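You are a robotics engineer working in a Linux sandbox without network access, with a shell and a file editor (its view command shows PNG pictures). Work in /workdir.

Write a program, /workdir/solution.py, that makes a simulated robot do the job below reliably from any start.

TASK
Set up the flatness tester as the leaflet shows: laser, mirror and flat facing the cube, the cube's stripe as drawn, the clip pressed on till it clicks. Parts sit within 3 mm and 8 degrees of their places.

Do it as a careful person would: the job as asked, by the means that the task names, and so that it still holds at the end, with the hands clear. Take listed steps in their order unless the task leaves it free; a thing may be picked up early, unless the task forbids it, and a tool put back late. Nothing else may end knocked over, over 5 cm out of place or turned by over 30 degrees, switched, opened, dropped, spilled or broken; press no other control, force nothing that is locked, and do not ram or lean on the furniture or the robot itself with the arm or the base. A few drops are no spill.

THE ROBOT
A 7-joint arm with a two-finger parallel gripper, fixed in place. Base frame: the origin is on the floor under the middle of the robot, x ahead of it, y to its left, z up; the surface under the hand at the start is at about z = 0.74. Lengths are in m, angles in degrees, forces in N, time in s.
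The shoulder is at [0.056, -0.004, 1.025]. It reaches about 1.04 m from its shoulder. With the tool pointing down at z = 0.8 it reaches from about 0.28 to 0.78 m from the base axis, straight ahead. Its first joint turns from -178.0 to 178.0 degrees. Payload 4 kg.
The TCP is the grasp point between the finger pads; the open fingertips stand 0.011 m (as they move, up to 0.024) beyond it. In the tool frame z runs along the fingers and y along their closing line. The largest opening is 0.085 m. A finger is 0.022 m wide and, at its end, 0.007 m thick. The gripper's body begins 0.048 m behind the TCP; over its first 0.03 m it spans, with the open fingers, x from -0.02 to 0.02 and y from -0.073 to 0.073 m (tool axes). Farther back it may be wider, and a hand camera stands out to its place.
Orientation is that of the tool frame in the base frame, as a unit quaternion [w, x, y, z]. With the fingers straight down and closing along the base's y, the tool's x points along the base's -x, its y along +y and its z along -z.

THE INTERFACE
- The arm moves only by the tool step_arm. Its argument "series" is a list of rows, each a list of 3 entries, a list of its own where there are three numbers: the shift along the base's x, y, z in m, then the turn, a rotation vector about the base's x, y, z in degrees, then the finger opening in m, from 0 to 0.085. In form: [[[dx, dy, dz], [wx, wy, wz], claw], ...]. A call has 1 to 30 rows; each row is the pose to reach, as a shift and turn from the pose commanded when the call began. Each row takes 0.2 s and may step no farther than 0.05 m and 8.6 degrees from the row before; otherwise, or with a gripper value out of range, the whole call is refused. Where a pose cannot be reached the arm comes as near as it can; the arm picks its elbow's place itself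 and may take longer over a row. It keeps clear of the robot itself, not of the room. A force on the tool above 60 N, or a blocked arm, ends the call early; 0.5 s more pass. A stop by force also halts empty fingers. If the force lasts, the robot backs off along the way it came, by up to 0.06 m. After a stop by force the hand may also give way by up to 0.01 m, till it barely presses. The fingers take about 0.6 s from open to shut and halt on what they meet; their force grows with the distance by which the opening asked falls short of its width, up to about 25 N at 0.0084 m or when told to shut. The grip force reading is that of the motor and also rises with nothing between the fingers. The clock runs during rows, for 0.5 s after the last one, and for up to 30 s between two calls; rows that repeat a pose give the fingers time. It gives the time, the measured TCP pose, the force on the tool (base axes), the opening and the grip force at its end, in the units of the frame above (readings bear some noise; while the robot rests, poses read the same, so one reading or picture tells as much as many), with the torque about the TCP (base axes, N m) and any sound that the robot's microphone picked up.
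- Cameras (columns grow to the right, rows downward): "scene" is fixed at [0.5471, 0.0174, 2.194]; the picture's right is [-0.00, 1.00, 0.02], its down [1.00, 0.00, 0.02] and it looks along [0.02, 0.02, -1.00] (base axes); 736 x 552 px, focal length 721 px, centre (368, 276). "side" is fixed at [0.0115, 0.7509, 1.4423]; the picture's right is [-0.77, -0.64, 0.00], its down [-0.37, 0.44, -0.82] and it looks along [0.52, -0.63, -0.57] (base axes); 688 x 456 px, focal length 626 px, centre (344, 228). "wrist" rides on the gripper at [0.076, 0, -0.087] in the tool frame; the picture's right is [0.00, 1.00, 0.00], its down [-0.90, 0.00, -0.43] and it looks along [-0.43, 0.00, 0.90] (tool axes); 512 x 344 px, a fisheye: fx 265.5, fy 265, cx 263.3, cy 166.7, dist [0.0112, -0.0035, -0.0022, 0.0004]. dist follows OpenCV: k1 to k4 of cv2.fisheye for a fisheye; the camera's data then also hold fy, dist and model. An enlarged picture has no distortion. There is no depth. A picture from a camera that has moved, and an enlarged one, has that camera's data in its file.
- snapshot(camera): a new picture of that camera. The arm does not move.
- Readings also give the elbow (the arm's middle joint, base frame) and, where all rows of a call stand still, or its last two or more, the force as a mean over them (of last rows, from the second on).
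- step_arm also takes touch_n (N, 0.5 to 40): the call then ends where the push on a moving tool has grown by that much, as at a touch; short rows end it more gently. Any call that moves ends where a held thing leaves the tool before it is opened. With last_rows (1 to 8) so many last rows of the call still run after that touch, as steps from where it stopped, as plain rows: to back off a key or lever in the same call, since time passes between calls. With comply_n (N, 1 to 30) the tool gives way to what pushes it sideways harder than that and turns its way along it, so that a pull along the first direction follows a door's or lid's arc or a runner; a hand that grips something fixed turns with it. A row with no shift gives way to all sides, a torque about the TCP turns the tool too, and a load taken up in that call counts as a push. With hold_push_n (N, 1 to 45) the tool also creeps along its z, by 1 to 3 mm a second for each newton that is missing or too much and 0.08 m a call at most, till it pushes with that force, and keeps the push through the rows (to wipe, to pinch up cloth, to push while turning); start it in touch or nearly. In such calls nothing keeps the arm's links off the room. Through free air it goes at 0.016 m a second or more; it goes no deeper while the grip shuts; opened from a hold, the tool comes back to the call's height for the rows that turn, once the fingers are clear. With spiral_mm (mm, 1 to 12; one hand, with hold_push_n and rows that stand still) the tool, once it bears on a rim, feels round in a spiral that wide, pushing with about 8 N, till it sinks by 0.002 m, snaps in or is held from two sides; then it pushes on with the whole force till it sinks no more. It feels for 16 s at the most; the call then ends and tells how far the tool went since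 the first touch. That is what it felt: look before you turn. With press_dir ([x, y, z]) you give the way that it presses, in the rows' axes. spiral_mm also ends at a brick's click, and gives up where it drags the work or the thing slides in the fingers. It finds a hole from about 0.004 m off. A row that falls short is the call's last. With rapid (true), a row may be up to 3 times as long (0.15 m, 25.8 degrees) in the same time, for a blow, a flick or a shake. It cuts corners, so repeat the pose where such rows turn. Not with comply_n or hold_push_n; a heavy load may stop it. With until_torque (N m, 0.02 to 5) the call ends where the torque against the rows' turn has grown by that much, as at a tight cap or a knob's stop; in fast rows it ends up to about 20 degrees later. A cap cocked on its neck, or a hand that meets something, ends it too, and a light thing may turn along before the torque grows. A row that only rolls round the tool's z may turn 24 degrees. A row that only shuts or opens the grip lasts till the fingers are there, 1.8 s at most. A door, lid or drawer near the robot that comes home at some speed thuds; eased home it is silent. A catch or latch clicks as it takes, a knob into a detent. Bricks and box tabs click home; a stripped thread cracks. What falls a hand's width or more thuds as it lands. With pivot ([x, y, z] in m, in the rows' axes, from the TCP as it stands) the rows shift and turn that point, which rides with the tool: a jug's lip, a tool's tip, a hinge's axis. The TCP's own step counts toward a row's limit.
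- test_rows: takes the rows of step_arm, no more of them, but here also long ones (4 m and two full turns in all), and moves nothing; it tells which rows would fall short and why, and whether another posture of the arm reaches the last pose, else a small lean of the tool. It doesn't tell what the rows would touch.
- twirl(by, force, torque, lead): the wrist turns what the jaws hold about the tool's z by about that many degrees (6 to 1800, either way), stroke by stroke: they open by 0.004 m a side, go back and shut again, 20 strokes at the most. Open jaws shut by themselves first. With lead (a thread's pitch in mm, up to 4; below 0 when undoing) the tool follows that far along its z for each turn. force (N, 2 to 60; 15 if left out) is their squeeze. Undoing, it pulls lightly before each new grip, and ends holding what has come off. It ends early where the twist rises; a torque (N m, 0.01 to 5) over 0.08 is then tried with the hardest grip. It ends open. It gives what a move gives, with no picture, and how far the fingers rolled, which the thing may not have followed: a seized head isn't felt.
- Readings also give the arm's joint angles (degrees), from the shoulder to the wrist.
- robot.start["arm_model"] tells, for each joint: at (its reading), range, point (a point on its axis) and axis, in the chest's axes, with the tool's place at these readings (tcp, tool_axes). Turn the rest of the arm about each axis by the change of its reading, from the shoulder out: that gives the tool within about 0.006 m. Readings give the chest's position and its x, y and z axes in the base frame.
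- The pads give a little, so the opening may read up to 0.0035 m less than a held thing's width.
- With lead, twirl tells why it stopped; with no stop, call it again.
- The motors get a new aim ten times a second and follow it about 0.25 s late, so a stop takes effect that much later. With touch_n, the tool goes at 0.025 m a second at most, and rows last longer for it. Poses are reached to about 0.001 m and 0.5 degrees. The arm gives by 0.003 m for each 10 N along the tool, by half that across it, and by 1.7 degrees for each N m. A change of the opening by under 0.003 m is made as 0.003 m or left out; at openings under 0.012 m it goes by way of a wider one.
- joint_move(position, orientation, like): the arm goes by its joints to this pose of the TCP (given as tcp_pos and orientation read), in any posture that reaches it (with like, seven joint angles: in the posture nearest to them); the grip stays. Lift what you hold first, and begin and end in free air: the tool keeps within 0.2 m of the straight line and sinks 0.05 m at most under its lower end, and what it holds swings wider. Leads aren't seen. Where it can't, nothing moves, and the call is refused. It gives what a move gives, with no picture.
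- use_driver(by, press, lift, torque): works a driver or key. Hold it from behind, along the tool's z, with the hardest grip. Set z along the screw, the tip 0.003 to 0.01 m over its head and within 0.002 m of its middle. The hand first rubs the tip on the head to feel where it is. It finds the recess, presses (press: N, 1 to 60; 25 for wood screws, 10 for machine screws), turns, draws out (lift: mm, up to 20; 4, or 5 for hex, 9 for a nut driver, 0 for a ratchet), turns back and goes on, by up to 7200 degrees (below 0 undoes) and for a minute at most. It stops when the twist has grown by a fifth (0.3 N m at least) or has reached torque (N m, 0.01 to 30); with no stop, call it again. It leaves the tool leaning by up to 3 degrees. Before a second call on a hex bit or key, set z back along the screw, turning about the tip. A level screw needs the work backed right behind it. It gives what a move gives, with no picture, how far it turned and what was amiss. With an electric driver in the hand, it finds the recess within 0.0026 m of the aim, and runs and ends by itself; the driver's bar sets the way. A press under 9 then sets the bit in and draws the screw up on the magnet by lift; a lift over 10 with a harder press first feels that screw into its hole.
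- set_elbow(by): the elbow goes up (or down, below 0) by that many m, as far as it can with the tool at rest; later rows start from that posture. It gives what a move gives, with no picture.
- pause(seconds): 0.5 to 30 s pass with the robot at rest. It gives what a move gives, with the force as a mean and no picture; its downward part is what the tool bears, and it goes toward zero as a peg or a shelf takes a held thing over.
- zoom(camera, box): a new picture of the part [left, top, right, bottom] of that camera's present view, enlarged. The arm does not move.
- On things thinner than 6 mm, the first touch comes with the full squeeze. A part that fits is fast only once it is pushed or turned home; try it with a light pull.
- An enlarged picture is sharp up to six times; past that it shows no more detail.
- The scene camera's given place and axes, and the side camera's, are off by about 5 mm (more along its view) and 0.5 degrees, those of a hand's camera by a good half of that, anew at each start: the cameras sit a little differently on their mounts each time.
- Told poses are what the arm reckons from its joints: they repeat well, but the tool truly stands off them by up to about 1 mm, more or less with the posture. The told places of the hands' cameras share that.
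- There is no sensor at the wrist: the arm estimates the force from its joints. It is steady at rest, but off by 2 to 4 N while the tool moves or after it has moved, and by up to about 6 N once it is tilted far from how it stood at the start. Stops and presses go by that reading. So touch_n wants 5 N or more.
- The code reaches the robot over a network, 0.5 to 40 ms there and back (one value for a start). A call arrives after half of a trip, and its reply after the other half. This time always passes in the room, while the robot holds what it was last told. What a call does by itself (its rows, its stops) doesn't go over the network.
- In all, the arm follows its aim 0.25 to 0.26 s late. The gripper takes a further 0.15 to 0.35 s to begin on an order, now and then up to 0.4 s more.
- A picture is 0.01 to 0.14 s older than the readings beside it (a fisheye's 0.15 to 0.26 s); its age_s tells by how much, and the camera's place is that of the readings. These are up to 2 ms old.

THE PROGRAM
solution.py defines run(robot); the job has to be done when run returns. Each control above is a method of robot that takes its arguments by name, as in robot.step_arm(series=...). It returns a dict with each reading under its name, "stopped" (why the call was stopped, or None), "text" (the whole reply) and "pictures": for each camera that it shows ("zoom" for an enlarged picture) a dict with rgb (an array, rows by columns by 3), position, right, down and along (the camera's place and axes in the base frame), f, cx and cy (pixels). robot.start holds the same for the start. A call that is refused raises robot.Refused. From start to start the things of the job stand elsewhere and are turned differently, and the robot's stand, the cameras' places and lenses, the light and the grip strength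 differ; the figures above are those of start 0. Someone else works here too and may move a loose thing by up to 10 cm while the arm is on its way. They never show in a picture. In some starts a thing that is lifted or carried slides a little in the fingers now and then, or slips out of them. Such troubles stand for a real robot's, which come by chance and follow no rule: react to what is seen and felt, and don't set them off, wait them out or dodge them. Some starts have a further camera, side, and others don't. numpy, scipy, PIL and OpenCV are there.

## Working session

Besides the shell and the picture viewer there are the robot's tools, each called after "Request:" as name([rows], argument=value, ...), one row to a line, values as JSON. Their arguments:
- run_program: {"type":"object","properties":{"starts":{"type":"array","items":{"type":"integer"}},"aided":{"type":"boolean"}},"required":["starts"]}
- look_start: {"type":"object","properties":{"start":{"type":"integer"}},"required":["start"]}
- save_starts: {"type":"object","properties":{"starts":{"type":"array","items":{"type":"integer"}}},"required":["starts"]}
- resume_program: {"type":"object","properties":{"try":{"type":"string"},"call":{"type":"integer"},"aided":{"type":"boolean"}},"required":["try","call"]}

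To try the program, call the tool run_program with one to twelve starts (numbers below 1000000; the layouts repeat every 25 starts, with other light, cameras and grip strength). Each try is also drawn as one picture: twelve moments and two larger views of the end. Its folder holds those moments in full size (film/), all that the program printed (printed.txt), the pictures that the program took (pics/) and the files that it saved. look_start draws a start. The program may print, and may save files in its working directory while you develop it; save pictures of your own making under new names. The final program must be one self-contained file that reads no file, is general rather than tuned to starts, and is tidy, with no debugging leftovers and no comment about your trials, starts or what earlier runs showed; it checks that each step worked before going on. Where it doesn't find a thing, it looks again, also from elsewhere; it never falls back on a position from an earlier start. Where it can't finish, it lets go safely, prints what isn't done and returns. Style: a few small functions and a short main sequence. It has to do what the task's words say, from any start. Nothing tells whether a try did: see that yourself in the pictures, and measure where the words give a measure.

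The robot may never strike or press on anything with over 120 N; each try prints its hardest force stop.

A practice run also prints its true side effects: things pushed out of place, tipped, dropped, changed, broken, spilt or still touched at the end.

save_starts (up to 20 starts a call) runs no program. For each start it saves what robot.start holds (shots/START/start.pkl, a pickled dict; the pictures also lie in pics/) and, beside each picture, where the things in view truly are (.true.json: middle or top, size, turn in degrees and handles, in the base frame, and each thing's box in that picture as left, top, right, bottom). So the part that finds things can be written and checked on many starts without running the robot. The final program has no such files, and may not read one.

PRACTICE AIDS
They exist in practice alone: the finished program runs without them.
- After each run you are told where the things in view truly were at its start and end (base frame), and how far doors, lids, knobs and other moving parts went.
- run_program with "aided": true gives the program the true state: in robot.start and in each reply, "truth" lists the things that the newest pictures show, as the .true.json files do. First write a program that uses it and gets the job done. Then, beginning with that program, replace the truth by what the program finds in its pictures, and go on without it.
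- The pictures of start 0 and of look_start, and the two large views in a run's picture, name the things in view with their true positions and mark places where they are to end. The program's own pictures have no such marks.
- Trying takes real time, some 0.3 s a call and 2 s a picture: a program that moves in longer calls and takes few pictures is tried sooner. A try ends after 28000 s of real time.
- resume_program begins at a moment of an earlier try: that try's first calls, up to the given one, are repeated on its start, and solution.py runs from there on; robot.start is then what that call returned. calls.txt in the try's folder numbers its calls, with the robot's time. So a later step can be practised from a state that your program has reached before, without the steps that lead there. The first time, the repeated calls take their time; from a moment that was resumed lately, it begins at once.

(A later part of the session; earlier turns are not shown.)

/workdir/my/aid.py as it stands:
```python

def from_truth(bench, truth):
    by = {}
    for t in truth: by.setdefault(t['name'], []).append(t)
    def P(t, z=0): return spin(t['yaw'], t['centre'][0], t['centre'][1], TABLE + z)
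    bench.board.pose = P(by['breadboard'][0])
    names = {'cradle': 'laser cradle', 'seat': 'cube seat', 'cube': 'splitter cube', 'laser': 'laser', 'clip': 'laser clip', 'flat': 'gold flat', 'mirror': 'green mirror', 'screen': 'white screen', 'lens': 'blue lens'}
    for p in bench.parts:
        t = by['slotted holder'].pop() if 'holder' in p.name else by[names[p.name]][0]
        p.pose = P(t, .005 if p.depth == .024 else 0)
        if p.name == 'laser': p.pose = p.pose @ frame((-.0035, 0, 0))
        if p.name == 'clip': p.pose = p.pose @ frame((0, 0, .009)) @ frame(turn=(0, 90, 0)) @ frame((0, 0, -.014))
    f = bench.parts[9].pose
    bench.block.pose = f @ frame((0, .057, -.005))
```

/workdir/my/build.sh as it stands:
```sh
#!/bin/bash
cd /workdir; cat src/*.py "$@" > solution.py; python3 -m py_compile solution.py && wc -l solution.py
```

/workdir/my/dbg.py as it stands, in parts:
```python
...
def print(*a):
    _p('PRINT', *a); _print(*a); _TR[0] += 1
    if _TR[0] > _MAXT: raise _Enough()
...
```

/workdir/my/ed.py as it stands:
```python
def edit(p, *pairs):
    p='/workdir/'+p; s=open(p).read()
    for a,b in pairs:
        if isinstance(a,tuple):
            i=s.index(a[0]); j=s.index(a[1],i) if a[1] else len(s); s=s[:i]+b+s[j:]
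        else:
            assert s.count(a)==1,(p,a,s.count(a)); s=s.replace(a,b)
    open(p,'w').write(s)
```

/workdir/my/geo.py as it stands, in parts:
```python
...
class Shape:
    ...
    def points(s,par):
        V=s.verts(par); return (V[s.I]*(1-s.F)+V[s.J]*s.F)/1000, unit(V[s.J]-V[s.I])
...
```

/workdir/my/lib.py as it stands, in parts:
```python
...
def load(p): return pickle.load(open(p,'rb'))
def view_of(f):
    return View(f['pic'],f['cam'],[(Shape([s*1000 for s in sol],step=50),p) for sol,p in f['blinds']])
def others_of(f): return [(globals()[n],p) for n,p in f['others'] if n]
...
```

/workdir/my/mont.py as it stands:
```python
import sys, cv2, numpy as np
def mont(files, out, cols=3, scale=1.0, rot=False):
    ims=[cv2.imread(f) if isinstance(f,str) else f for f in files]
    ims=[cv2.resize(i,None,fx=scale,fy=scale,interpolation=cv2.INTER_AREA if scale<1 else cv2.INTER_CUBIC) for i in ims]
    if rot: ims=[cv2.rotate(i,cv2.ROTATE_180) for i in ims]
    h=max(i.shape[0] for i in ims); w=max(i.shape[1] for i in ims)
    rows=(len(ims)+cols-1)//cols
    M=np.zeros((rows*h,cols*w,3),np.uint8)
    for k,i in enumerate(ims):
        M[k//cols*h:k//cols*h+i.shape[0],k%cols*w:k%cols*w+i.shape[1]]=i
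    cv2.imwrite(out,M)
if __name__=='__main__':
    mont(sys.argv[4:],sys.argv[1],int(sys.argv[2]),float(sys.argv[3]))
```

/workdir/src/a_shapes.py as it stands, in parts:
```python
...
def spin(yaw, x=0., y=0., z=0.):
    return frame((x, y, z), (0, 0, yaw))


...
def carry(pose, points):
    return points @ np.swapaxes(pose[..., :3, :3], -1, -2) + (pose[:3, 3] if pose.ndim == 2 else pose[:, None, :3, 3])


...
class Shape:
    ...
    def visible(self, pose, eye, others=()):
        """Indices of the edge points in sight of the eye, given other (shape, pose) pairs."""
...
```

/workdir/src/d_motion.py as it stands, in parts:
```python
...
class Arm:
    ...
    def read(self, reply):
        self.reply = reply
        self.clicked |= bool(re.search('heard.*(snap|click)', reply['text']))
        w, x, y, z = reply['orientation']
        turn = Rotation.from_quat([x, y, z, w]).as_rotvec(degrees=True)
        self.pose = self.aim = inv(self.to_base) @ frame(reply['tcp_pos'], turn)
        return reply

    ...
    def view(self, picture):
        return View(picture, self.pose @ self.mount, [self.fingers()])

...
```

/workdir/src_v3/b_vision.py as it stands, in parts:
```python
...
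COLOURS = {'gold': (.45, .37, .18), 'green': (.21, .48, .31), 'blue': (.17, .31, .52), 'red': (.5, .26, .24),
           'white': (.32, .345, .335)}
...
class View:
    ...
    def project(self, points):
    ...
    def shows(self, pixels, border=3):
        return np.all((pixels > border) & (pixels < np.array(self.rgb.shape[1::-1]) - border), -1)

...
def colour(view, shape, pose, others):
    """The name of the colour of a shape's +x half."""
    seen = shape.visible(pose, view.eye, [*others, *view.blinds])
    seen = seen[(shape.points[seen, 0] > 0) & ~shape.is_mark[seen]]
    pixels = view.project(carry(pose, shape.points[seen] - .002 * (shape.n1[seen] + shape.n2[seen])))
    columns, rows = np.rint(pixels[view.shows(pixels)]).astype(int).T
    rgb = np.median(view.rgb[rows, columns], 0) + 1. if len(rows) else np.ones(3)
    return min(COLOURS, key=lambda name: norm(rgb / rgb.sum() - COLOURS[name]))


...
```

View /workdir/my/m1.png

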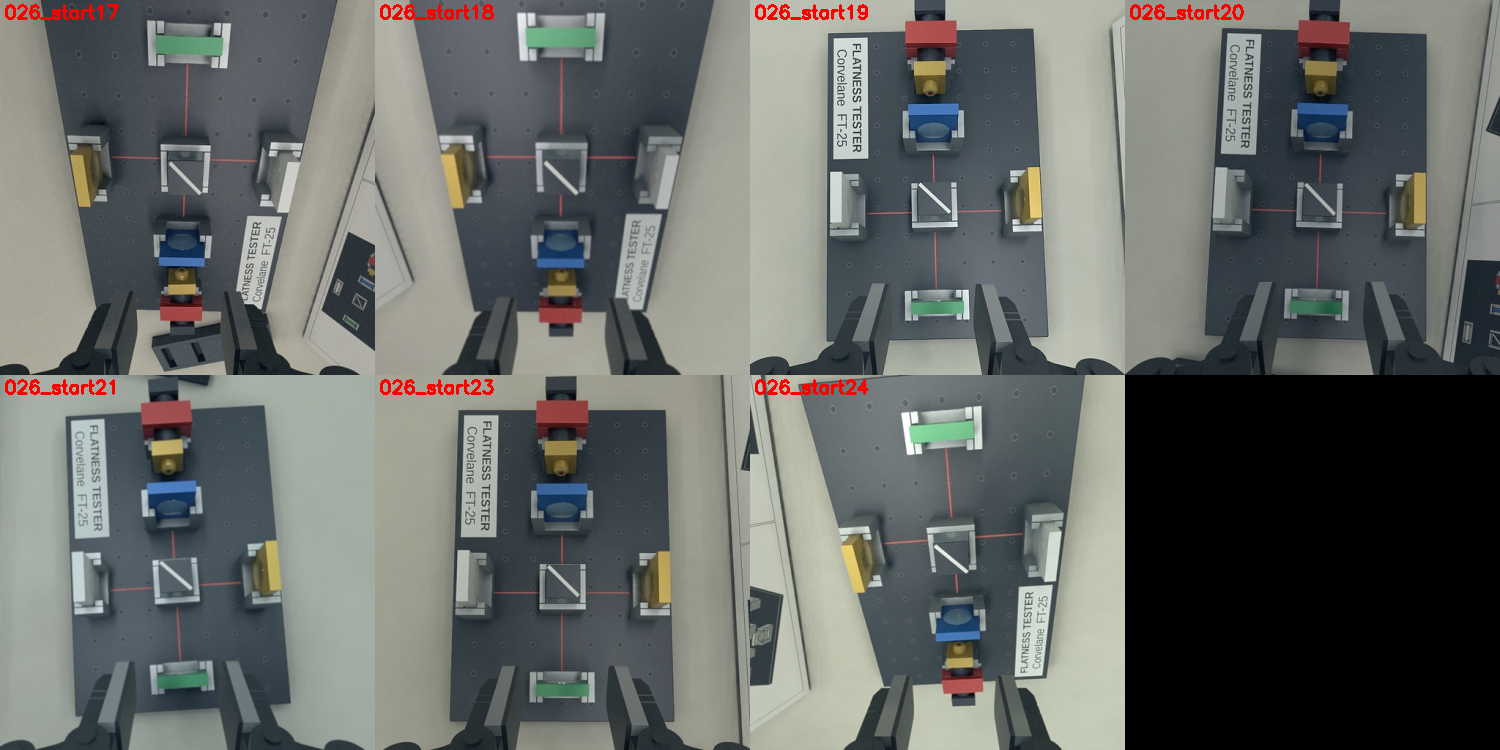

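```bash
cd /workdir; awk '/FIND laser/{c++} c==2' runs/033_start67/log.txt | grep 'fit#\|identify' | cut -c1-130 | head -32; python3 - <<'E'
import cv2,glob,numpy as np,re
L=open('/workdir/runs/033_start67/log.txt').read().split('FIND laser')[2]
ns=[int(n) for n in re.findall(r'fit#(\d+) locate',L)]
ns=ns[:4]+ns[10:14]
ims=[cv2.resize(cv2.imread(glob.glob(f'/workdir/runs/033_start67/f{n:03d}_*')[0]),(350,350)) for n in ns]; print(ns)
cv2.imwrite('/workdir/my/m1.png',np.vstack([np.hstack(ims[:4]),np.hstack(ims[4:8])]))
E
```

```text
[ 864]  fit#61 locate LASER score 0.59/153 [690.   94.9 756.5] [106.   -0.1   0.1] moved [-1.6  7.3  0.2] [ 0.1  0.2 -0.1]
[ 865]  fit#62 lean LASER score 0.59/153 [690.   94.9 756.5] [106.   -0.1   0.1] moved [0. 0. 0.] [0. 0. 0.]
[ 865]  -> identify False [690.   94.9 756.5] [106.   -0.1   0.1] 
[ 870]  fit#63 locate LASER score 0.56/119 [690.2  94.8 756.2] [106.1  -0.    0.1] moved [ 0.5  0.6 -0.1] [  0.1   0.  180. ]
[ 873]  fit#64 lean LASER score 0.60/139 [690.2  94.8 756.2] [106.1   0.2   0.2] moved [-0.   0.  -0.1] [-0.2 -0.   0. ]
[ 873]  -> identify False [690.2  94.8 756.2] [106.1  -0.    0.1] 
[ 881]  fit#65 locate LASER score 0.53/106 [689.6  94.5 756.3] [106.   -0.1   0.1] moved [-2.   6.9  0. ] [ 0.   0.2 -0.1]
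[ 883]  fit#66 lean LASER score 0.53/106 [689.6  94.5 756.3] [106.   -0.1   0.1] moved [0. 0. 0.] [0. 0. 0.]
[ 883]  -> identify False [689.7  94.3 756.3] [-73.9  -0.   -0.1] 
[ 886]  fit#67 locate LASER score 0.66/194 [690.1  95.8 756.6] [106.   -0.    0.1] moved [0.4 1.5 0.3] [  0.1  -0.  179.9]
[ 888]  fit#68 lean LASER score 0.66/194 [690.1  95.8 756.6] [106.   -0.    0.1] moved [0. 0. 0.] [0. 0. 0.]
[ 888]  -> identify False [690.1  95.8 756.6] [106.   -0.    0.1] 
[ 893]  fit#69 locate LASER score 0.21/-69 [730.5 265.9 771.3] [ -18.1  -89.5 -152.9] moved [-0.2  1.2 -0.9] [  0.5  -0.2 176.5]
[ 894]  fit#70 lean LASER score 0.29/-15 [727.4 269.4 773.6] [114.2 -78.8  75.2] moved [-3.5  4.3  2.9] [-10.4  -5.    0.4]
[ 894]  -> identify False [730.9 263.9 772.2] [   4.4  -89.8 -171.9] 
[ 897]  fit#71 locate LASER score 0.20/-76 [743.4 256.8 771.4] [  88.2  -89.8 -170.2] moved [-1.   2.2 -0.8] [ -0.    0.  -94.4]
[ 899]  fit#72 lean LASER score 0.48/59 [725.7 260.1 796.4] [166.9 -71.3 114. ] moved [-19.1   3.4  23.3] [ -4.5 -18.1   2.8]
[ 899]  -> identify False [730.9 264.  772.2] [  10.2  -89.8 -177.7] 
[ 923]  fit#73 locate LASER score 0.19/-78 [695.9  86.7 779.9] [108.6   0.1   0.3] moved [ 9.8 -9.4 -1.1] [  -0.3   -0.2 -167.5]
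[ 924]  fit#74 lean LASER score 0.60/133 [689.8  94.2 755.8] [106.    0.    0.3] moved [ -5.9   7.6 -24. ] [ 0.1  0.  -2.7]
[ 930]  fit#75 locate LASER score 0.83/257 [678.6  91.5 768.2] [105.9   0.   90.3] moved [0.3 0.5 0.3] [ 0.   0.1 -0. ]
[ 930]  -> identify True [678.6  91.5 768.2] [105.9   0.   90.3] 
[ 952]  fit#76 locate LASER score 0.74/145 [678.   90.8 767.4] [105.9  -0.2  90.3] moved [-0.6 -0.7 -0.8] [ 0.2 -0.   0. ]
[ 970]  fit#77 best LASER score 0.62/98 [-17.7  11.7  10.2] [-179.6   45.1  -89.8] moved [ 4.2  0.2 -4.6] [-0.2  0.   0.1]
[ 970]  fit#78 best LASER score 0.57/85 [-17.7  11.6  10.4] [-179.7   44.   -89.9] moved [ 4.1  0.2 -4.4] [-0.2  1.1  0.1]
[ 987]  fit#79 locate LASER score 0.89/242 [483.6 -53.  772.2] [-100.6  -89.9  -19.3] moved [-0.4 -0.6  0.2] [ 0.1 -0.   0.1]
[1006]  fit#80 locate LASER score 0.81/257 [484.5 -53.3 772.3] [-27.4 -89.8 -92.6] moved [ 1.  -0.3  0.1] [-0.   0.2 -0.1]
[1029]  fit#81 best LASER score 0.56/124 [ 0.1  0.2 53. ] [-179.9   45.3 -179.5] moved [ 1.6 -0.2 -1. ] [ 0.1 -0.1 -0.1]
[1030]  fit#82 best LASER score 0.73/213 [ 0.4  0.3 50.5] [-179.8   48.  -179.4] moved [ 2.4 -0.2 -3.1] [ 0.1 -2.9 -0.1]
[1030]  fit#83 line_up CRADLE score 0.77/93 [669.2   7.9 756.3] [115.4   0.1   0.1] moved [-1.1 -0.3 -0.5] [-0.   0.  -0.3]
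[1044]  fit#84 locate LASER score 0.84/247 [669.6   8.5 776.3] [115.5  -0.1  -0.2] moved [0.4 0.5 0.6] [ 0.2 -0.2  0.1]
[1071]  fit#85 locate CLIP score 0.90/180 [334.6 155.8 749. ] [ -53.4  -89.6 -170.4] moved [-1.4  2.   0.6] [ 0.3 -0.   0.4]
[61, 63, 65, 67, 80, 84, 85, 89]
```

View /workdir/my/m1.png

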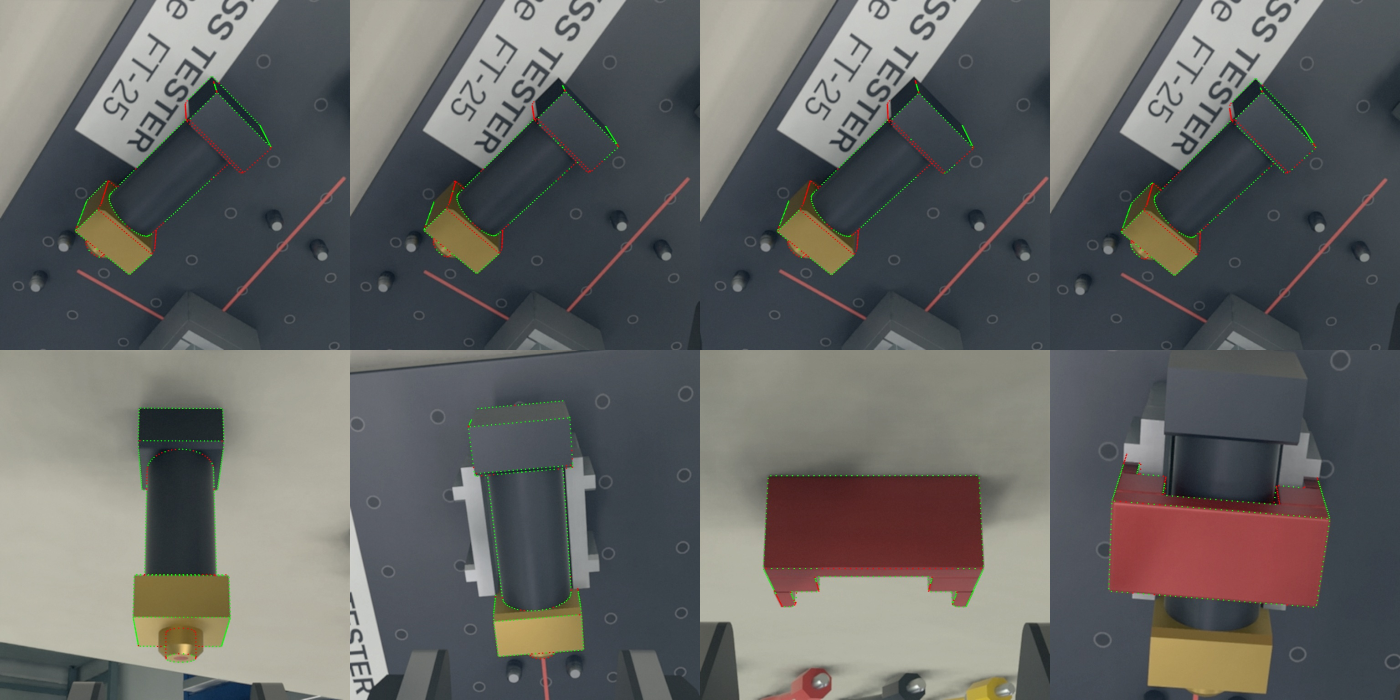

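```bash
cd /workdir; cat > my/t48.py <<'E'
__name__='x'
exec(open('/workdir/my/lib.py').read())
from collections import Counter,defaultdict
def colour2(view, shape, pose, others, k):
    seen = shape.visible(pose, view.eye, [*others, *view.blinds])
    seen = seen[(shape.points[seen, 0] > k*shape.high[0]) & ~shape.is_mark[seen]]
    pixels = view.project(carry(pose, shape.points[seen] - .002 * (shape.n1[seen] + shape.n2[seen])))
    columns, rows = np.rint(pixels[view.shows(pixels)]).astype(int).T
    rgb = np.median(view.rgb[rows, columns], 0) + 1. if len(rows) else np.ones(3)
    return min(COLOURS, key=lambda name: norm(rgb / rgb.sum() - COLOURS[name]))
C=defaultdict(Counter)
for r in sorted(glob.glob('/workdir/runs/0[23]*/fits.pkl')):
    for f in load(r):
        if f['caller']=='locate' and f['score']>.55 and f['name'] in('LASER','CLIP','FACED_PLATE','CLEAR_PLATE'):
            v,o,sh=view_of(f),others_of(f),globals()[f['name']]
            C[f['name']][tuple('/'.join(colour2(v,sh,f['pose']@spin(t),o,k) for t in (0,180)) for k in (0,.5))]+=1
for k,v in C.items(): print(k,v.most_common())
E
python3 my/t48.py
```

```text
FACED_PLATE [(('green/green', 'green/green'), 161), (('gold/gold', 'gold/gold'), 156), (('white/white', 'white/white'), 3), (('green/green', 'white/green'), 3), (('blue/blue', 'blue/blue'), 3), (('green/green', 'green/white'), 2)]
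CLEAR_PLATE [(('blue/blue', 'blue/blue'), 153), (('white/white', 'white/white'), 149)]
LASER [(('gold/white', 'gold/white'), 292), (('white/white', 'gold/white'), 15), (('red/white', 'gold/white'), 8), (('gold/blue', 'gold/blue'), 4), (('gold/blue', 'gold/white'), 3), (('gold/white', 'gold/blue'), 1), (('white/gold', 'white/gold'), 1)]
CLIP [(('red/red', 'red/red'), 206), (('red/white', 'red/white'), 3), (('red/red', 'red/white'), 2), (('red/white', 'red/red'), 1)]
```

```bash
cd /workdir; cat > /tmp/e.py <<'E'
exec(open('my/ed.py').read())
edit('src/b_vision.py',
("a shape's +x half.","a shape's +x end."),
("seen = seen[(shape.points[seen, 0] > 0) & ~shape.is_mark[seen]]","seen = seen[(shape.points[seen, 0] > shape.high[0] - .018) & ~shape.is_mark[seen]]"))
E
python3 /tmp/e.py; sed -i "s|C\[f\['name'\]\]\[tuple.*|C[f['name']]['/'.join(colour(v,sh,f['pose']@spin(t),o) for t in (0,180))]+=1|" my/t48.py; python3 my/t48.py; my/build.sh; awk 'length>120{print FILENAME": "FNR}' solution.py; python3 -m pyflakes solution.py 2>&1 | head; python3 -m pycodestyle --max-line-length=120 solution.py 2>&1 | head; grep -n '^# ---' -B3 solution.py | head -40
```

```text
FACED_PLATE [('green/green', 166), ('gold/gold', 156), ('white/white', 3), ('blue/blue', 3)]
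CLEAR_PLATE [('blue/blue', 153), ('white/white', 149)]
LASER [('gold/white', 322), ('gold/blue', 1), ('white/gold', 1)]
CLIP [('red/red', 211), ('red/white', 1)]
1631 solution.py
python3.13: No module named pyflakes
python3.13: No module named pycodestyle
25-    """A step went wrong; the text says how."""
26-
27-
28:# ---------------------------------------------------------------- poses
--
79-    return (angle + 180) % 360 - 180
80-
81-
82:# ---------------------------------------------------------------- shapes
--
272-            plate('screen', 'white', faced=False), plate('lens', 'blue', faced=False)]
273-
274-
275:# ---------------------------------------------------------------- pictures
--
472-    return pose
473-
474-
475:# ---------------------------------------------------------------- the hand and the room it needs
--
595-        return np.minimum(room, .09) - abs(radius - .5) / 5 - np.maximum(radius - .8, 0)
596-
597-
598:# ---------------------------------------------------------------- grasps
--
711-    return best[1]
712-
713-
714:# ---------------------------------------------------------------- the arm
--
838-        return self.view(reply['pictures']['zoom'])
839-
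840-
841:# ---------------------------------------------------------------- the bench
--
954-    return unpack(least_squares(misfit, start, loss='soft_l1').x)
955-
956-
957:# ---------------------------------------------------------------- the survey
--
```

```bash
cd /workdir; rm -rf src_v4; cp -r src src_v4; my/build.sh my/dbg.py; df -h /workdir | tail -1
```

```text
1715 solution.py
/dev/vda        252G   13G   69G  16% /
```

Request:
run_program(starts=[75,76,77,78,79,81,83,84,85,87,88,90])

```text
start 75: the program ran to its end; ended at 783 s after 356 calls; force stops 0; side effects: none; picture: runs/034_start75/film.png
truly, at the start (base frame, m): breadboard middle [0.466, 0.089, 0.752], turned 149.0 degrees; slotted holder middle [0.395, -0.151, 0.757], turned 130.0 degrees; gold flat middle [0.573, -0.115, 0.768], turned -86.0 degrees; slotted holder middle [0.696, 0.024, 0.757], turned 72.0 degrees; blue lens middle [0.61, -0.112, 0.768], turned -86.0 degrees; slotted holder middle [0.556, -0.193, 0.757], turned -87.0 degrees; white screen middle [0.648, -0.11, 0.768], turned -86.0 degrees; slotted holder middle [0.739, -0.191, 0.757], turned -45.0 degrees; green mirror middle [0.686, -0.107, 0.768], turned -86.0 degrees; cube seat middle [0.681, 0.112, 0.753], turned -77.0 degrees; splitter cube middle [0.673, 0.305, 0.752], turned -22.0 degrees; laser cradle middle [0.589, 0.315, 0.756], turned -68.0 degrees; laser middle [0.652, 0.48, 0.752], turned 48.0 degrees; laser clip middle [0.515, 0.318, 0.749], turned 153.0 degrees; black plug middle [0.292, 0.463, 0.747], turned 0.0 degrees; red plug middle [0.339, 0.463, 0.747], turned 0.0 degrees
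truly, at the end (base frame, m): breadboard middle [0.466, 0.089, 0.752], turned 149.0 degrees; slotted holder middle [0.494, 0.071, 0.773], turned 59.0 degrees; gold flat middle [0.404, 0.043, 0.789], turned 149.0 degrees; slotted holder middle [0.477, 0.164, 0.773], turned 149.0 degrees; blue lens middle [0.494, 0.071, 0.789], turned -121.0 degrees; slotted holder middle [0.373, 0.144, 0.773], turned 59.0 degrees; white screen middle [0.477, 0.164, 0.789], turned -31.0 degrees; slotted holder middle [0.404, 0.044, 0.773], turned 149.0 degrees; green mirror middle [0.374, 0.144, 0.789], turned 59.0 degrees; cube seat middle [0.44, 0.105, 0.769], turned 149.0 degrees; splitter cube middle [0.44, 0.105, 0.788], turned 149.0 degrees; laser cradle middle [0.55, 0.038, 0.772], turned -31.0 degrees; laser middle [0.547, 0.04, 0.788], turned 149.0 degrees; laser clip middle [0.55, 0.038, 0.79], turned 149.0 degrees; slotted block middle [0.629, -0.111, 0.749], turned -86.0 degrees; leaflet middle [0.834, 0.15, 0.873], turned -88.0 degrees
The flatness tester is set up.

start 76: the program ran to its end; ended at 778 s after 362 calls; force stops 0; side effects: none; picture: runs/034_start76/film.png
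truly, at the start (base frame, m): breadboard middle [0.676, -0.031, 0.752], turned -92.0 degrees; slotted holder middle [0.367, -0.133, 0.757], turned 31.0 degrees; gold flat middle [0.554, -0.244, 0.768], turned -88.0 degrees; slotted holder middle [0.736, -0.242, 0.757], turned 70.0 degrees; blue lens middle [0.592, -0.243, 0.768], turned -88.0 degrees; slotted holder middle [0.382, -0.231, 0.757], turned 102.0 degrees; white screen middle [0.63, -0.242, 0.768], turned -88.0 degrees; slotted holder middle [0.811, -0.398, 0.757], turned 53.0 degrees; green mirror middle [0.668, -0.241, 0.768], turned -88.0 degrees; cube seat middle [0.648, 0.281, 0.753], turned 125.0 degrees; splitter cube middle [0.482, 0.05, 0.752], turned -33.0 degrees; laser cradle middle [0.457, 0.28, 0.756], turned 98.0 degrees; laser middle [0.812, 0.232, 0.752], turned -128.0 degrees; laser clip middle [0.49, 0.148, 0.749], turned -77.0 degrees; slotted block middle [0.611, -0.243, 0.749], turned -88.0 degrees; disk rest middle [0.555, -0.405, 0.752], turned 90.0 degrees
truly, at the end (base frame, m): breadboard middle [0.676, -0.031, 0.752], turned -92.0 degrees; slotted holder middle [0.677, 0.002, 0.773], turned -3.0 degrees; gold flat middle [0.746, -0.064, 0.789], turned -92.0 degrees; slotted holder middle [0.745, -0.064, 0.773], turned 88.0 degrees; blue lens middle [0.677, 0.002, 0.789], turned 177.0 degrees; slotted holder middle [0.672, -0.139, 0.773], turned -2.0 degrees; white screen middle [0.606, -0.059, 0.789], turned -92.0 degrees; slotted holder middle [0.605, -0.059, 0.773], turned -92.0 degrees; green mirror middle [0.671, -0.14, 0.789], turned 178.0 degrees; cube seat middle [0.675, -0.061, 0.769], turned 88.0 degrees; splitter cube middle [0.674, -0.061, 0.788], turned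 -92.0 degrees; laser cradle middle [0.68, 0.067, 0.772], turned 87.0 degrees; laser middle [0.679, 0.064, 0.788], turned -93.0 degrees; laser clip middle [0.68, 0.067, 0.79], turned -93.0 degrees; slotted block middle [0.611, -0.243, 0.749], turned -89.0 degrees; leaflet middle [0.9, -0.075, 0.873], turned -88.0 degrees
The flatness tester is set up.

start 77: the program ran to its end; ended at 769 s after 381 calls; force stops 0; side effects: none; picture: runs/034_start77/film.png
truly, at the start (base frame, m): breadboard middle [0.735, 0.033, 0.752], turned -90.0 degrees; slotted holder middle [0.658, -0.234, 0.757], turned 100.0 degrees; gold flat middle [0.669, -0.149, 0.768], turned -96.0 degrees; slotted holder middle [0.548, -0.043, 0.757], turned -82.0 degrees; blue lens middle [0.706, -0.153, 0.768], turned -96.0 degrees; slotted holder middle [0.614, -0.155, 0.757], turned 66.0 degrees; white screen middle [0.744, -0.157, 0.768], turned -96.0 degrees; slotted holder middle [0.772, -0.285, 0.757], turned 93.0 degrees; green mirror middle [0.782, -0.161, 0.768], turned -96.0 degrees; cube seat middle [0.476, 0.161, 0.753], turned -74.0 degrees; splitter cube middle [0.661, 0.211, 0.752], turned 82.0 degrees; laser cradle middle [0.757, 0.343, 0.756], turned 161.0 degrees; laser middle [0.564, 0.334, 0.752], turned 121.0 degrees; laser clip middle [0.538, 0.028, 0.749], turned 120.0 degrees
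truly, at the end (base frame, m): breadboard middle [0.735, 0.033, 0.752], turned -90.0 degrees; slotted holder middle [0.735, -0.076, 0.773], turned 0.0 degrees; gold flat middle [0.806, 0.003, 0.789], turned -90.0 degrees; slotted holder middle [0.666, 0.002, 0.773], turned -90.0 degrees; blue lens middle [0.736, 0.065, 0.789], turned 0.0 degrees; slotted holder middle [0.806, 0.003, 0.773], turned 90.0 degrees; white screen middle [0.666, 0.002, 0.789], turned -90.0 degrees; slotted holder middle [0.736, 0.065, 0.773], turned 180.0 degrees; green mirror middle [0.735, -0.076, 0.789], turned 0.0 degrees; cube seat middle [0.735, 0.002, 0.769], turned -90.0 degrees; splitter cube middle [0.735, 0.003, 0.788], turned 90.0 degrees; laser cradle middle [0.735, 0.131, 0.772], turned 90.0 degrees; laser middle [0.735, 0.128, 0.788], turned -90.0 degrees; laser clip middle [0.735, 0.131, 0.79], turned -90.0 degrees; slotted block middle [0.725, -0.155, 0.749], turned -96.0 degrees; disk rest middle [0.605, -0.355, 0.752], turned 90.0 degrees
The flatness tester is set up.

start 78: the program did not end by itself; ended at 91 s after 53 calls; force stops 0; side effects: none; picture: runs/034_start78/film.png
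truly, at the start (base frame, m): breadboard middle [0.682, 0.101, 0.752], turned -88.0 degrees; slotted holder middle [0.507, 0.087, 0.757], turned -102.0 degrees; gold flat middle [0.623, -0.114, 0.768], turned -87.0 degrees; slotted holder middle [0.497, -0.16, 0.757], turned -155.0 degrees; blue lens middle [0.661, -0.112, 0.768], turned -87.0 degrees; slotted holder middle [0.555, -0.228, 0.757], turned 167.0 degrees; white screen middle [0.699, -0.109, 0.768], turned -87.0 degrees; slotted holder middle [0.768, -0.189, 0.757], turned 151.0 degrees; green mirror middle [0.737, -0.107, 0.768], turned -87.0 degrees; cube seat middle [0.592, 0.455, 0.753], turned 89.0 degrees; splitter cube middle [0.503, 0.357, 0.752], turned 74.0 degrees; laser cradle middle [0.444, 0.051, 0.756], turned 109.0 degrees; laser middle [0.766, 0.389, 0.752], turned 169.0 degrees; laser clip middle [0.765, 0.325, 0.749], turned 125.0 degrees; slotted block middle [0.68, -0.11, 0.749], turned -87.0 degrees; disk rest middle [0.555, -0.305, 0.752], turned 90.0 degrees
truly, at the end (base frame, m): breadboard middle [0.682, 0.101, 0.752], turned -88.0 degrees; slotted holder middle [0.507, 0.087, 0.757], turned -102.0 degrees; gold flat middle [0.623, -0.114, 0.768], turned -87.0 degrees; slotted holder middle [0.497, -0.16, 0.757], turned -155.0 degrees; blue lens middle [0.661, -0.112, 0.768], turned -87.0 degrees; slotted holder middle [0.555, -0.228, 0.757], turned 167.0 degrees; white screen middle [0.699, -0.109, 0.768], turned -87.0 degrees; slotted holder middle [0.768, -0.189, 0.757], turned 151.0 degrees; green mirror middle [0.737, -0.107, 0.768], turned -87.0 degrees; cube seat middle [0.592, 0.455, 0.753], turned 89.0 degrees; splitter cube middle [0.503, 0.357, 0.752],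 turned 74.0 degrees; laser cradle middle [0.444, 0.051, 0.756], turned 109.0 degrees; laser middle [0.766, 0.389, 0.752], turned 169.0 degrees; laser clip middle [0.765, 0.325, 0.749], turned 125.0 degrees; slotted block middle [0.68, -0.11, 0.749], turned -87.0 degrees; leaflet middle [0.913, 0.072, 0.873], turned -88.0 degrees

start 79: the program ran to its end; ended at 869 s after 422 calls; force stops 0; side effects: none; picture: runs/034_start79/film.png
truly, at the start (base frame, m): breadboard middle [0.509, 0.029, 0.752], turned 174.0 degrees; slotted holder middle [0.782, -0.211, 0.757], turned 46.0 degrees; gold flat middle [0.573, -0.129, 0.768], turned -97.0 degrees; slotted holder middle [0.436, -0.138, 0.757], turned 22.0 degrees; blue lens middle [0.611, -0.133, 0.768], turned -97.0 degrees; slotted holder middle [0.735, 0.088, 0.757], turned 81.0 degrees; white screen middle [0.649, -0.138, 0.768], turned -97.0 degrees; slotted holder middle [0.735, -0.032, 0.757], turned -125.0 degrees; green mirror middle [0.686, -0.142, 0.768], turned -97.0 degrees; cube seat middle [0.41, 0.214, 0.753], turned 110.0 degrees; splitter cube middle [0.759, 0.185, 0.752], turned 67.0 degrees; laser cradle middle [0.68, 0.182, 0.756], turned -126.0 degrees; laser middle [0.609, 0.272, 0.752], turned 108.0 degrees; laser clip middle [0.808, 0.353, 0.749], turned 121.0 degrees; slotted block middle [0.63, -0.136, 0.749], turned -97.0 degrees; disk rest middle [0.555, -0.355, 0.752], turned 90.0 degrees
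truly, at the end (base frame, m): breadboard middle [0.509, 0.029, 0.752], turned 174.0 degrees; slotted holder middle [0.402, 0.04, 0.773], turned -97.0 degrees; gold flat middle [0.472, -0.038, 0.789], turned 174.0 degrees; slotted holder middle [0.542, 0.025, 0.773], turned 83.0 degrees; blue lens middle [0.542, 0.026, 0.789], turned -97.0 degrees; slotted holder middle [0.487, 0.101, 0.773], turned -7.0 degrees; white screen middle [0.488, 0.102, 0.789], turned 173.0 degrees; slotted holder middle [0.472, -0.037, 0.773], turned 174.0 degrees; green mirror middle [0.401, 0.04, 0.789], turned 83.0 degrees; cube seat middle [0.48, 0.032, 0.769], turned 174.0 degrees; splitter cube middle [0.48, 0.032, 0.788], turned 173.0 degrees; laser cradle middle [0.607, 0.018, 0.772], turned 173.0 degrees; laser middle [0.604, 0.019, 0.788], turned 172.0 degrees; laser clip middle [0.607, 0.018, 0.79], turned 173.0 degrees; blue plug middle [0.483, 0.413, 0.747], turned 0.0 degrees; green plug middle [0.436, 0.413, 0.747], turned 0.0 degrees
The flatness tester is set up.

start 81: the program ran to its end; ended at 842 s after 407 calls; force stops 0; side effects: none; picture: runs/034_start81/film.png
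truly, at the start (base frame, m): breadboard middle [0.719, -0.027, 0.752], turned -93.0 degrees; slotted holder middle [0.885, -0.224, 0.757], turned -48.0 degrees; gold flat middle [0.62, -0.231, 0.768], turned -88.0 degrees; slotted holder middle [0.646, -0.33, 0.757], turned 180.0 degrees; blue lens middle [0.658, -0.229, 0.768], turned -88.0 degrees; slotted holder middle [0.783, -0.299, 0.757], turned 21.0 degrees; white screen middle [0.696, -0.228, 0.768], turned -88.0 degrees; slotted holder middle [0.449, -0.207, 0.757], turned 80.0 degrees; green mirror middle [0.734, -0.227, 0.768], turned -88.0 degrees; cube seat middle [0.773, 0.186, 0.753], turned -134.0 degrees; splitter cube middle [0.566, 0.057, 0.752], turned 114.0 degrees; laser cradle middle [0.49, -0.08, 0.756], turned 57.0 degrees; laser middle [0.562, 0.254, 0.752], turned 90.0 degrees; laser clip middle [0.557, 0.169, 0.749], turned 124.0 degrees; slotted block middle [0.677, -0.229, 0.749], turned -88.0 degrees
truly, at the end (base frame, m): breadboard middle [0.719, -0.027, 0.752], turned -93.0 degrees; slotted holder middle [0.721, 0.006, 0.773], turned -3.0 degrees; gold flat middle [0.788, -0.061, 0.789], turned -93.0 degrees; slotted holder middle [0.788, -0.061, 0.773], turned -93.0 degrees; blue lens middle [0.721, 0.006, 0.789], turned -3.0 degrees; slotted holder middle [0.714, -0.135, 0.773], turned -2.0 degrees; white screen middle [0.648, -0.054, 0.789], turned -93.0 degrees; slotted holder middle [0.648, -0.053, 0.773], turned 87.0 degrees; green mirror middle [0.714, -0.135, 0.789], turned 178.0 degrees; cube seat middle [0.718, -0.057, 0.769], turned -93.0 degrees; splitter cube middle [0.717, -0.057, 0.788], turned -93.0 degrees; laser cradle middle [0.724, 0.071, 0.772],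 turned 87.0 degrees; laser middle [0.723, 0.067, 0.788], turned -93.0 degrees; laser clip middle [0.724, 0.071, 0.79], turned -93.0 degrees; slotted block middle [0.677, -0.229, 0.749], turned -88.0 degrees; disk rest middle [0.605, -0.405, 0.752], turned 90.0 degrees
Looking again: the cradle did not come up
Looking again: the laser has left its place
The flatness tester is set up.

start 83: the program ran to its end; ended at 756 s after 370 calls; force stops 0; side effects: none; picture: runs/034_start83/film.png
truly, at the start (base frame, m): breadboard middle [0.638, 0.08, 0.752], turned -94.0 degrees; slotted holder middle [0.482, -0.148, 0.757], turned 13.0 degrees; gold flat middle [0.551, -0.171, 0.768], turned -79.0 degrees; slotted holder middle [0.462, 0.071, 0.757], turned 143.0 degrees; blue lens middle [0.588, -0.163, 0.768], turned -79.0 degrees; slotted holder middle [0.785, -0.015, 0.757], turned 68.0 degrees; white screen middle [0.626, -0.156, 0.768], turned -79.0 degrees; slotted holder middle [0.778, 0.14, 0.757], turned 83.0 degrees; green mirror middle [0.663, -0.148, 0.768], turned -79.0 degrees; cube seat middle [0.41, 0.215, 0.753], turned 150.0 degrees; splitter cube middle [0.506, 0.353, 0.752], turned 133.0 degrees; laser cradle middle [0.596, 0.334, 0.756], turned -52.0 degrees; laser middle [0.746, 0.377, 0.752], turned 65.0 degrees; laser clip middle [0.564, 0.403, 0.749], turned -103.0 degrees; slotted block middle [0.607, -0.16, 0.749], turned -79.0 degrees; disk rest middle [0.555, -0.305, 0.752], turned 90.0 degrees
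truly, at the end (base frame, m): breadboard middle [0.638, 0.08, 0.752], turned -94.0 degrees; slotted holder middle [0.567, 0.055, 0.773], turned -94.0 degrees; gold flat middle [0.707, 0.046, 0.789], turned -94.0 degrees; slotted holder middle [0.64, 0.113, 0.773], turned -4.0 degrees; blue lens middle [0.64, 0.114, 0.789], turned 176.0 degrees; slotted holder middle [0.707, 0.046, 0.773], turned 86.0 degrees; white screen middle [0.567, 0.055, 0.789], turned -94.0 degrees; slotted holder middle [0.631, -0.028, 0.773], turned 176.0 degrees; green mirror middle [0.631, -0.028, 0.789], turned 176.0 degrees; cube seat middle [0.637, 0.051, 0.769], turned 86.0 degrees; splitter cube middle [0.637, 0.051, 0.788], turned 86.0 degrees; laser cradle middle [0.645, 0.178, 0.772], turned -95.0 degrees; laser middle [0.645, 0.174, 0.788], turned -96.0 degrees; laser clip middle [0.645, 0.178, 0.79], turned -95.0 degrees; slotted block middle [0.607, -0.159, 0.749], turned -79.0 degrees; leaflet middle [0.919, 0.085, 0.873], turned -90.0 degrees
The flatness tester is set up.

start 84: the program ran to its end; ended at 770 s after 374 calls; force stops 0; side effects: none; picture: runs/034_start84/film.png
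truly, at the start (base frame, m): breadboard middle [0.618, 0.093, 0.752], turned -99.0 degrees; slotted holder middle [0.414, 0.086, 0.757], turned 83.0 degrees; gold flat middle [0.559, -0.123, 0.768], turned -79.0 degrees; slotted holder middle [0.83, -0.221, 0.757], turned -75.0 degrees; blue lens middle [0.596, -0.116, 0.768], turned -79.0 degrees; slotted holder middle [0.341, -0.068, 0.757], turned 157.0 degrees; white screen middle [0.634, -0.109, 0.768], turned -79.0 degrees; slotted holder middle [0.796, -0.121, 0.757], turned 136.0 degrees; green mirror middle [0.671, -0.102, 0.768], turned -79.0 degrees; cube seat middle [0.507, 0.354, 0.753], turned -83.0 degrees; splitter cube middle [0.686, 0.368, 0.752], turned -112.0 degrees; laser cradle middle [0.441, 0.165, 0.756], turned 93.0 degrees; laser middle [0.615, 0.334, 0.752], turned -13.0 degrees; laser clip middle [0.337, 0.294, 0.749], turned 58.0 degrees; red plug middle [0.339, 0.463, 0.747], turned 0.0 degrees; black plug middle [0.292, 0.463, 0.747], turned 0.0 degrees
truly, at the end (base frame, m): breadboard middle [0.618, 0.093, 0.752], turned -99.0 degrees; slotted holder middle [0.545, 0.074, 0.773], turned 81.0 degrees; gold flat middle [0.683, 0.052, 0.789], turned -99.0 degrees; slotted holder middle [0.683, 0.052, 0.773], turned -99.0 degrees; blue lens middle [0.623, 0.125, 0.789], turned -8.0 degrees; slotted holder middle [0.602, -0.014, 0.773], turned -9.0 degrees; white screen middle [0.545, 0.074, 0.789], turned -98.0 degrees; slotted holder middle [0.623, 0.125, 0.773], turned 172.0 degrees; green mirror middle [0.602, -0.015, 0.789], turned 171.0 degrees; cube seat middle [0.614, 0.063, 0.769], turned -99.0 degrees; splitter cube middle [0.614, 0.063, 0.788], turned -99.0 degrees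; laser cradle middle [0.633, 0.19, 0.772], turned 81.0 degrees; laser middle [0.632, 0.187, 0.788], turned -98.0 degrees; laser clip middle [0.633, 0.19, 0.79], turned -99.0 degrees; slotted block middle [0.615, -0.113, 0.749], turned -79.0 degrees; leaflet middle [0.855, 0.15, 0.873], turned -91.0 degrees
The flatness tester is set up.

start 85: the program ran to its end; ended at 860 s after 414 calls; force stops 0; side effects: none; picture: runs/034_start85/film.png
truly, at the start (base frame, m): breadboard middle [0.617, 0.102, 0.752], turned -88.0 degrees; slotted holder middle [0.455, 0.073, 0.757], turned 178.0 degrees; gold flat middle [0.503, -0.136, 0.768], turned -110.0 degrees; slotted holder middle [0.394, 0.136, 0.757], turned 77.0 degrees; blue lens middle [0.538, -0.149, 0.768], turned -110.0 degrees; slotted holder middle [0.409, -0.047, 0.757], turned -143.0 degrees; white screen middle [0.574, -0.162, 0.768], turned -110.0 degrees; slotted holder middle [0.37, -0.138, 0.757], turned 70.0 degrees; green mirror middle [0.61, -0.175, 0.768], turned -110.0 degrees; cube seat middle [0.692, 0.418, 0.753], turned -123.0 degrees; splitter cube middle [0.434, 0.262, 0.752], turned 67.0 degrees; laser cradle middle [0.351, 0.231, 0.756], turned 136.0 degrees; laser middle [0.618, 0.322, 0.752], turned -97.0 degrees; laser clip middle [0.758, 0.316, 0.749], turned -11.0 degrees; slotted block middle [0.556, -0.155, 0.749], turned -110.0 degrees; disk rest middle [0.505, -0.305, 0.752], turned 90.0 degrees
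truly, at the end (base frame, m): breadboard middle [0.617, 0.102, 0.752], turned -88.0 degrees; slotted holder middle [0.622, -0.007, 0.773], turned 2.0 degrees; gold flat middle [0.689, 0.074, 0.789], turned -88.0 degrees; slotted holder middle [0.549, 0.069, 0.773], turned 92.0 degrees; blue lens middle [0.616, 0.134, 0.789], turned 2.0 degrees; slotted holder middle [0.689, 0.074, 0.773], turned 92.0 degrees; white screen middle [0.549, 0.069, 0.789], turned -88.0 degrees; slotted holder middle [0.616, 0.134, 0.773], turned 2.0 degrees; green mirror middle [0.622, -0.007, 0.789], turned -178.0 degrees; cube seat middle [0.618, 0.072, 0.769], turned -88.0 degrees; splitter cube middle [0.619, 0.071, 0.788], turned -88.0 degrees; laser cradle middle [0.614, 0.2, 0.772], turned 91.0 degrees; laser middle [0.614, 0.196, 0.788], turned -89.0 degrees; laser clip middle [0.614, 0.2, 0.79], turned -89.0 degrees; slotted block middle [0.556, -0.155, 0.749], turned -110.0 degrees; leaflet middle [0.857, 0.02, 0.873], turned -92.0 degrees
The flatness tester is set up.

start 87: the program ran to its end; ended at 751 s after 367 calls; force stops 0; side effects: none; picture: runs/034_start87/film.png
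truly, at the start (base frame, m): breadboard middle [0.629, -0.017, 0.752], turned -89.0 degrees; slotted holder middle [0.497, -0.21, 0.757], turned 1.0 degrees; gold flat middle [0.575, -0.205, 0.768], turned -94.0 degrees; slotted holder middle [0.369, -0.108, 0.757], turned 108.0 degrees; blue lens middle [0.613, -0.207, 0.768], turned -94.0 degrees; slotted holder middle [0.566, -0.308, 0.757], turned -41.0 degrees; white screen middle [0.651, -0.21, 0.768], turned -94.0 degrees; slotted holder middle [0.446, -0.158, 0.757], turned -13.0 degrees; green mirror middle [0.689, -0.213, 0.768], turned -94.0 degrees; cube seat middle [0.626, 0.318, 0.753], turned 107.0 degrees; splitter cube middle [0.404, -0.001, 0.752], turned 164.0 degrees; laser cradle middle [0.469, -0.061, 0.756], turned -70.0 degrees; laser middle [0.677, 0.223, 0.752], turned -2.0 degrees; laser clip middle [0.498, 0.293, 0.749], turned 18.0 degrees; slotted block middle [0.632, -0.209, 0.749], turned -94.0 degrees; leaflet middle [0.869, -0.015, 0.873], turned -90.0 degrees
truly, at the end (base frame, m): breadboard middle [0.629, -0.017, 0.752], turned -89.0 degrees; slotted holder middle [0.56, -0.048, 0.773], turned -89.0 degrees; gold flat middle [0.7, -0.045, 0.789], turned -89.0 degrees; slotted holder middle [0.631, -0.125, 0.773], turned -179.0 degrees; blue lens middle [0.629, 0.016, 0.789], turned -178.0 degrees; slotted holder middle [0.628, 0.016, 0.773], turned 2.0 degrees; white screen middle [0.56, -0.048, 0.789], turned -89.0 degrees; slotted holder middle [0.7, -0.045, 0.773], turned -89.0 degrees; green mirror middle [0.632, -0.126, 0.789], turned -179.0 degrees; cube seat middle [0.629, -0.047, 0.769], turned 92.0 degrees; splitter cube middle [0.63, -0.047, 0.788], turned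 92.0 degrees; laser cradle middle [0.627, 0.081, 0.772], turned -89.0 degrees; laser middle [0.626, 0.078, 0.788], turned -90.0 degrees; laser clip middle [0.627, 0.081, 0.79], turned -89.0 degrees; slotted block middle [0.632, -0.209, 0.749], turned -94.0 degrees; leaflet middle [0.869, -0.015, 0.873], turned -90.0 degrees
The flatness tester is set up.

start 88: the program ran to its end; ended at 770 s after 361 calls; force stops 0; side effects: none; picture: runs/034_start88/film.png
truly, at the start (base frame, m): breadboard middle [0.458, -0.001, 0.752], turned 103.0 degrees; slotted holder middle [0.427, -0.209, 0.757], turned -105.0 degrees; gold flat middle [0.622, -0.185, 0.768], turned -89.0 degrees; slotted holder middle [0.799, -0.26, 0.757], turned -69.0 degrees; blue lens middle [0.66, -0.185, 0.768], turned -89.0 degrees; slotted holder middle [0.81, -0.337, 0.757], turned 148.0 degrees; white screen middle [0.698, -0.185, 0.768], turned -89.0 degrees; slotted holder middle [0.706, -0.297, 0.757], turned -13.0 degrees; green mirror middle [0.736, -0.184, 0.768], turned -89.0 degrees; cube seat middle [0.641, 0.054, 0.753], turned 173.0 degrees; splitter cube middle [0.571, 0.201, 0.752], turned 71.0 degrees; laser cradle middle [0.386, 0.221, 0.756], turned 25.0 degrees; laser middle [0.695, 0.251, 0.752], turned -166.0 degrees; laser clip middle [0.7, 0.091, 0.749], turned 91.0 degrees; slotted block middle [0.679, -0.185, 0.749], turned -89.0 degrees; disk rest middle [0.505, -0.405, 0.752], turned 90.0 degrees
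truly, at the end (base frame, m): breadboard middle [0.458, -0.001, 0.752], turned 103.0 degrees; slotted holder middle [0.433, 0.104, 0.773], turned 13.0 degrees; gold flat middle [0.383, 0.011, 0.789], turned 104.0 degrees; slotted holder middle [0.52, 0.044, 0.773], turned 103.0 degrees; blue lens middle [0.465, -0.033, 0.789], turned -167.0 degrees; slotted holder middle [0.466, -0.033, 0.773], turned 13.0 degrees; white screen middle [0.52, 0.043, 0.789], turned -77.0 degrees; slotted holder middle [0.383, 0.011, 0.773], turned -76.0 degrees; green mirror middle [0.433, 0.104, 0.789], turned 13.0 degrees; cube seat middle [0.451, 0.028, 0.769], turned 103.0 degrees; splitter cube middle [0.451, 0.028, 0.788], turned 103.0 degrees; laser cradle middle [0.48, -0.097, 0.772], turned -77.0 degrees; laser middle [0.48, -0.093, 0.788], turned 103.0 degrees; laser clip middle [0.48, -0.097, 0.79], turned -77.0 degrees; slotted block middle [0.679, -0.185, 0.749], turned -89.0 degrees; leaflet middle [0.868, -0.002, 0.873], turned -90.0 degrees
The flatness tester is set up.

start 90: the program ran to its end; ended at 806 s after 382 calls; force stops 0; side effects: none; picture: runs/034_start90/film.png
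truly, at the start (base frame, m): breadboard middle [0.669, 0.117, 0.752], turned -91.0 degrees; slotted holder middle [0.496, -0.112, 0.757], turned 137.0 degrees; gold flat middle [0.634, -0.096, 0.768], turned -77.0 degrees; slotted holder middle [0.46, 0.065, 0.757], turned -67.0 degrees; blue lens middle [0.671, -0.087, 0.768], turned -77.0 degrees; slotted holder middle [0.576, -0.113, 0.757], turned -102.0 degrees; white screen middle [0.708, -0.079, 0.768], turned -77.0 degrees; slotted holder middle [0.82, -0.158, 0.757], turned -25.0 degrees; green mirror middle [0.746, -0.07, 0.768], turned -77.0 degrees; cube seat middle [0.49, 0.195, 0.753], turned 11.0 degrees; splitter cube middle [0.738, 0.486, 0.752], turned -91.0 degrees; laser cradle middle [0.638, 0.402, 0.756], turned -23.0 degrees; laser middle [0.684, 0.318, 0.752], turned 72.0 degrees; laser clip middle [0.473, 0.252, 0.749], turned 86.0 degrees; disk rest middle [0.555, -0.255, 0.752], turned 90.0 degrees; slotted block middle [0.69, -0.083, 0.749], turned -77.0 degrees
truly, at the end (base frame, m): breadboard middle [0.669, 0.117, 0.752], turned -91.0 degrees; slotted holder middle [0.667, 0.008, 0.773], turned -1.0 degrees; gold flat middle [0.739, 0.085, 0.789], turned -91.0 degrees; slotted holder middle [0.599, 0.087, 0.773], turned -91.0 degrees; blue lens middle [0.669, 0.15, 0.789], turned 178.0 degrees; slotted holder middle [0.739, 0.085, 0.773], turned -91.0 degrees; white screen middle [0.599, 0.087, 0.789], turned -91.0 degrees; slotted holder middle [0.669, 0.149, 0.773], turned -2.0 degrees; green mirror middle [0.667, 0.008, 0.789], turned 179.0 degrees; cube seat middle [0.668, 0.087, 0.769], turned 89.0 degrees; splitter cube middle [0.668, 0.087, 0.788], turned -91.0 degrees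; laser cradle middle [0.67, 0.214, 0.772], turned -91.0 degrees; laser middle [0.669, 0.21, 0.788], turned -91.0 degrees; laser clip middle [0.67, 0.214, 0.79], turned -91.0 degrees; slotted block middle [0.69, -0.083, 0.749], turned -77.0 degrees; leaflet middle [0.917, 0.147, 0.873], turned -89.0 degrees
The flatness tester is set up.
```

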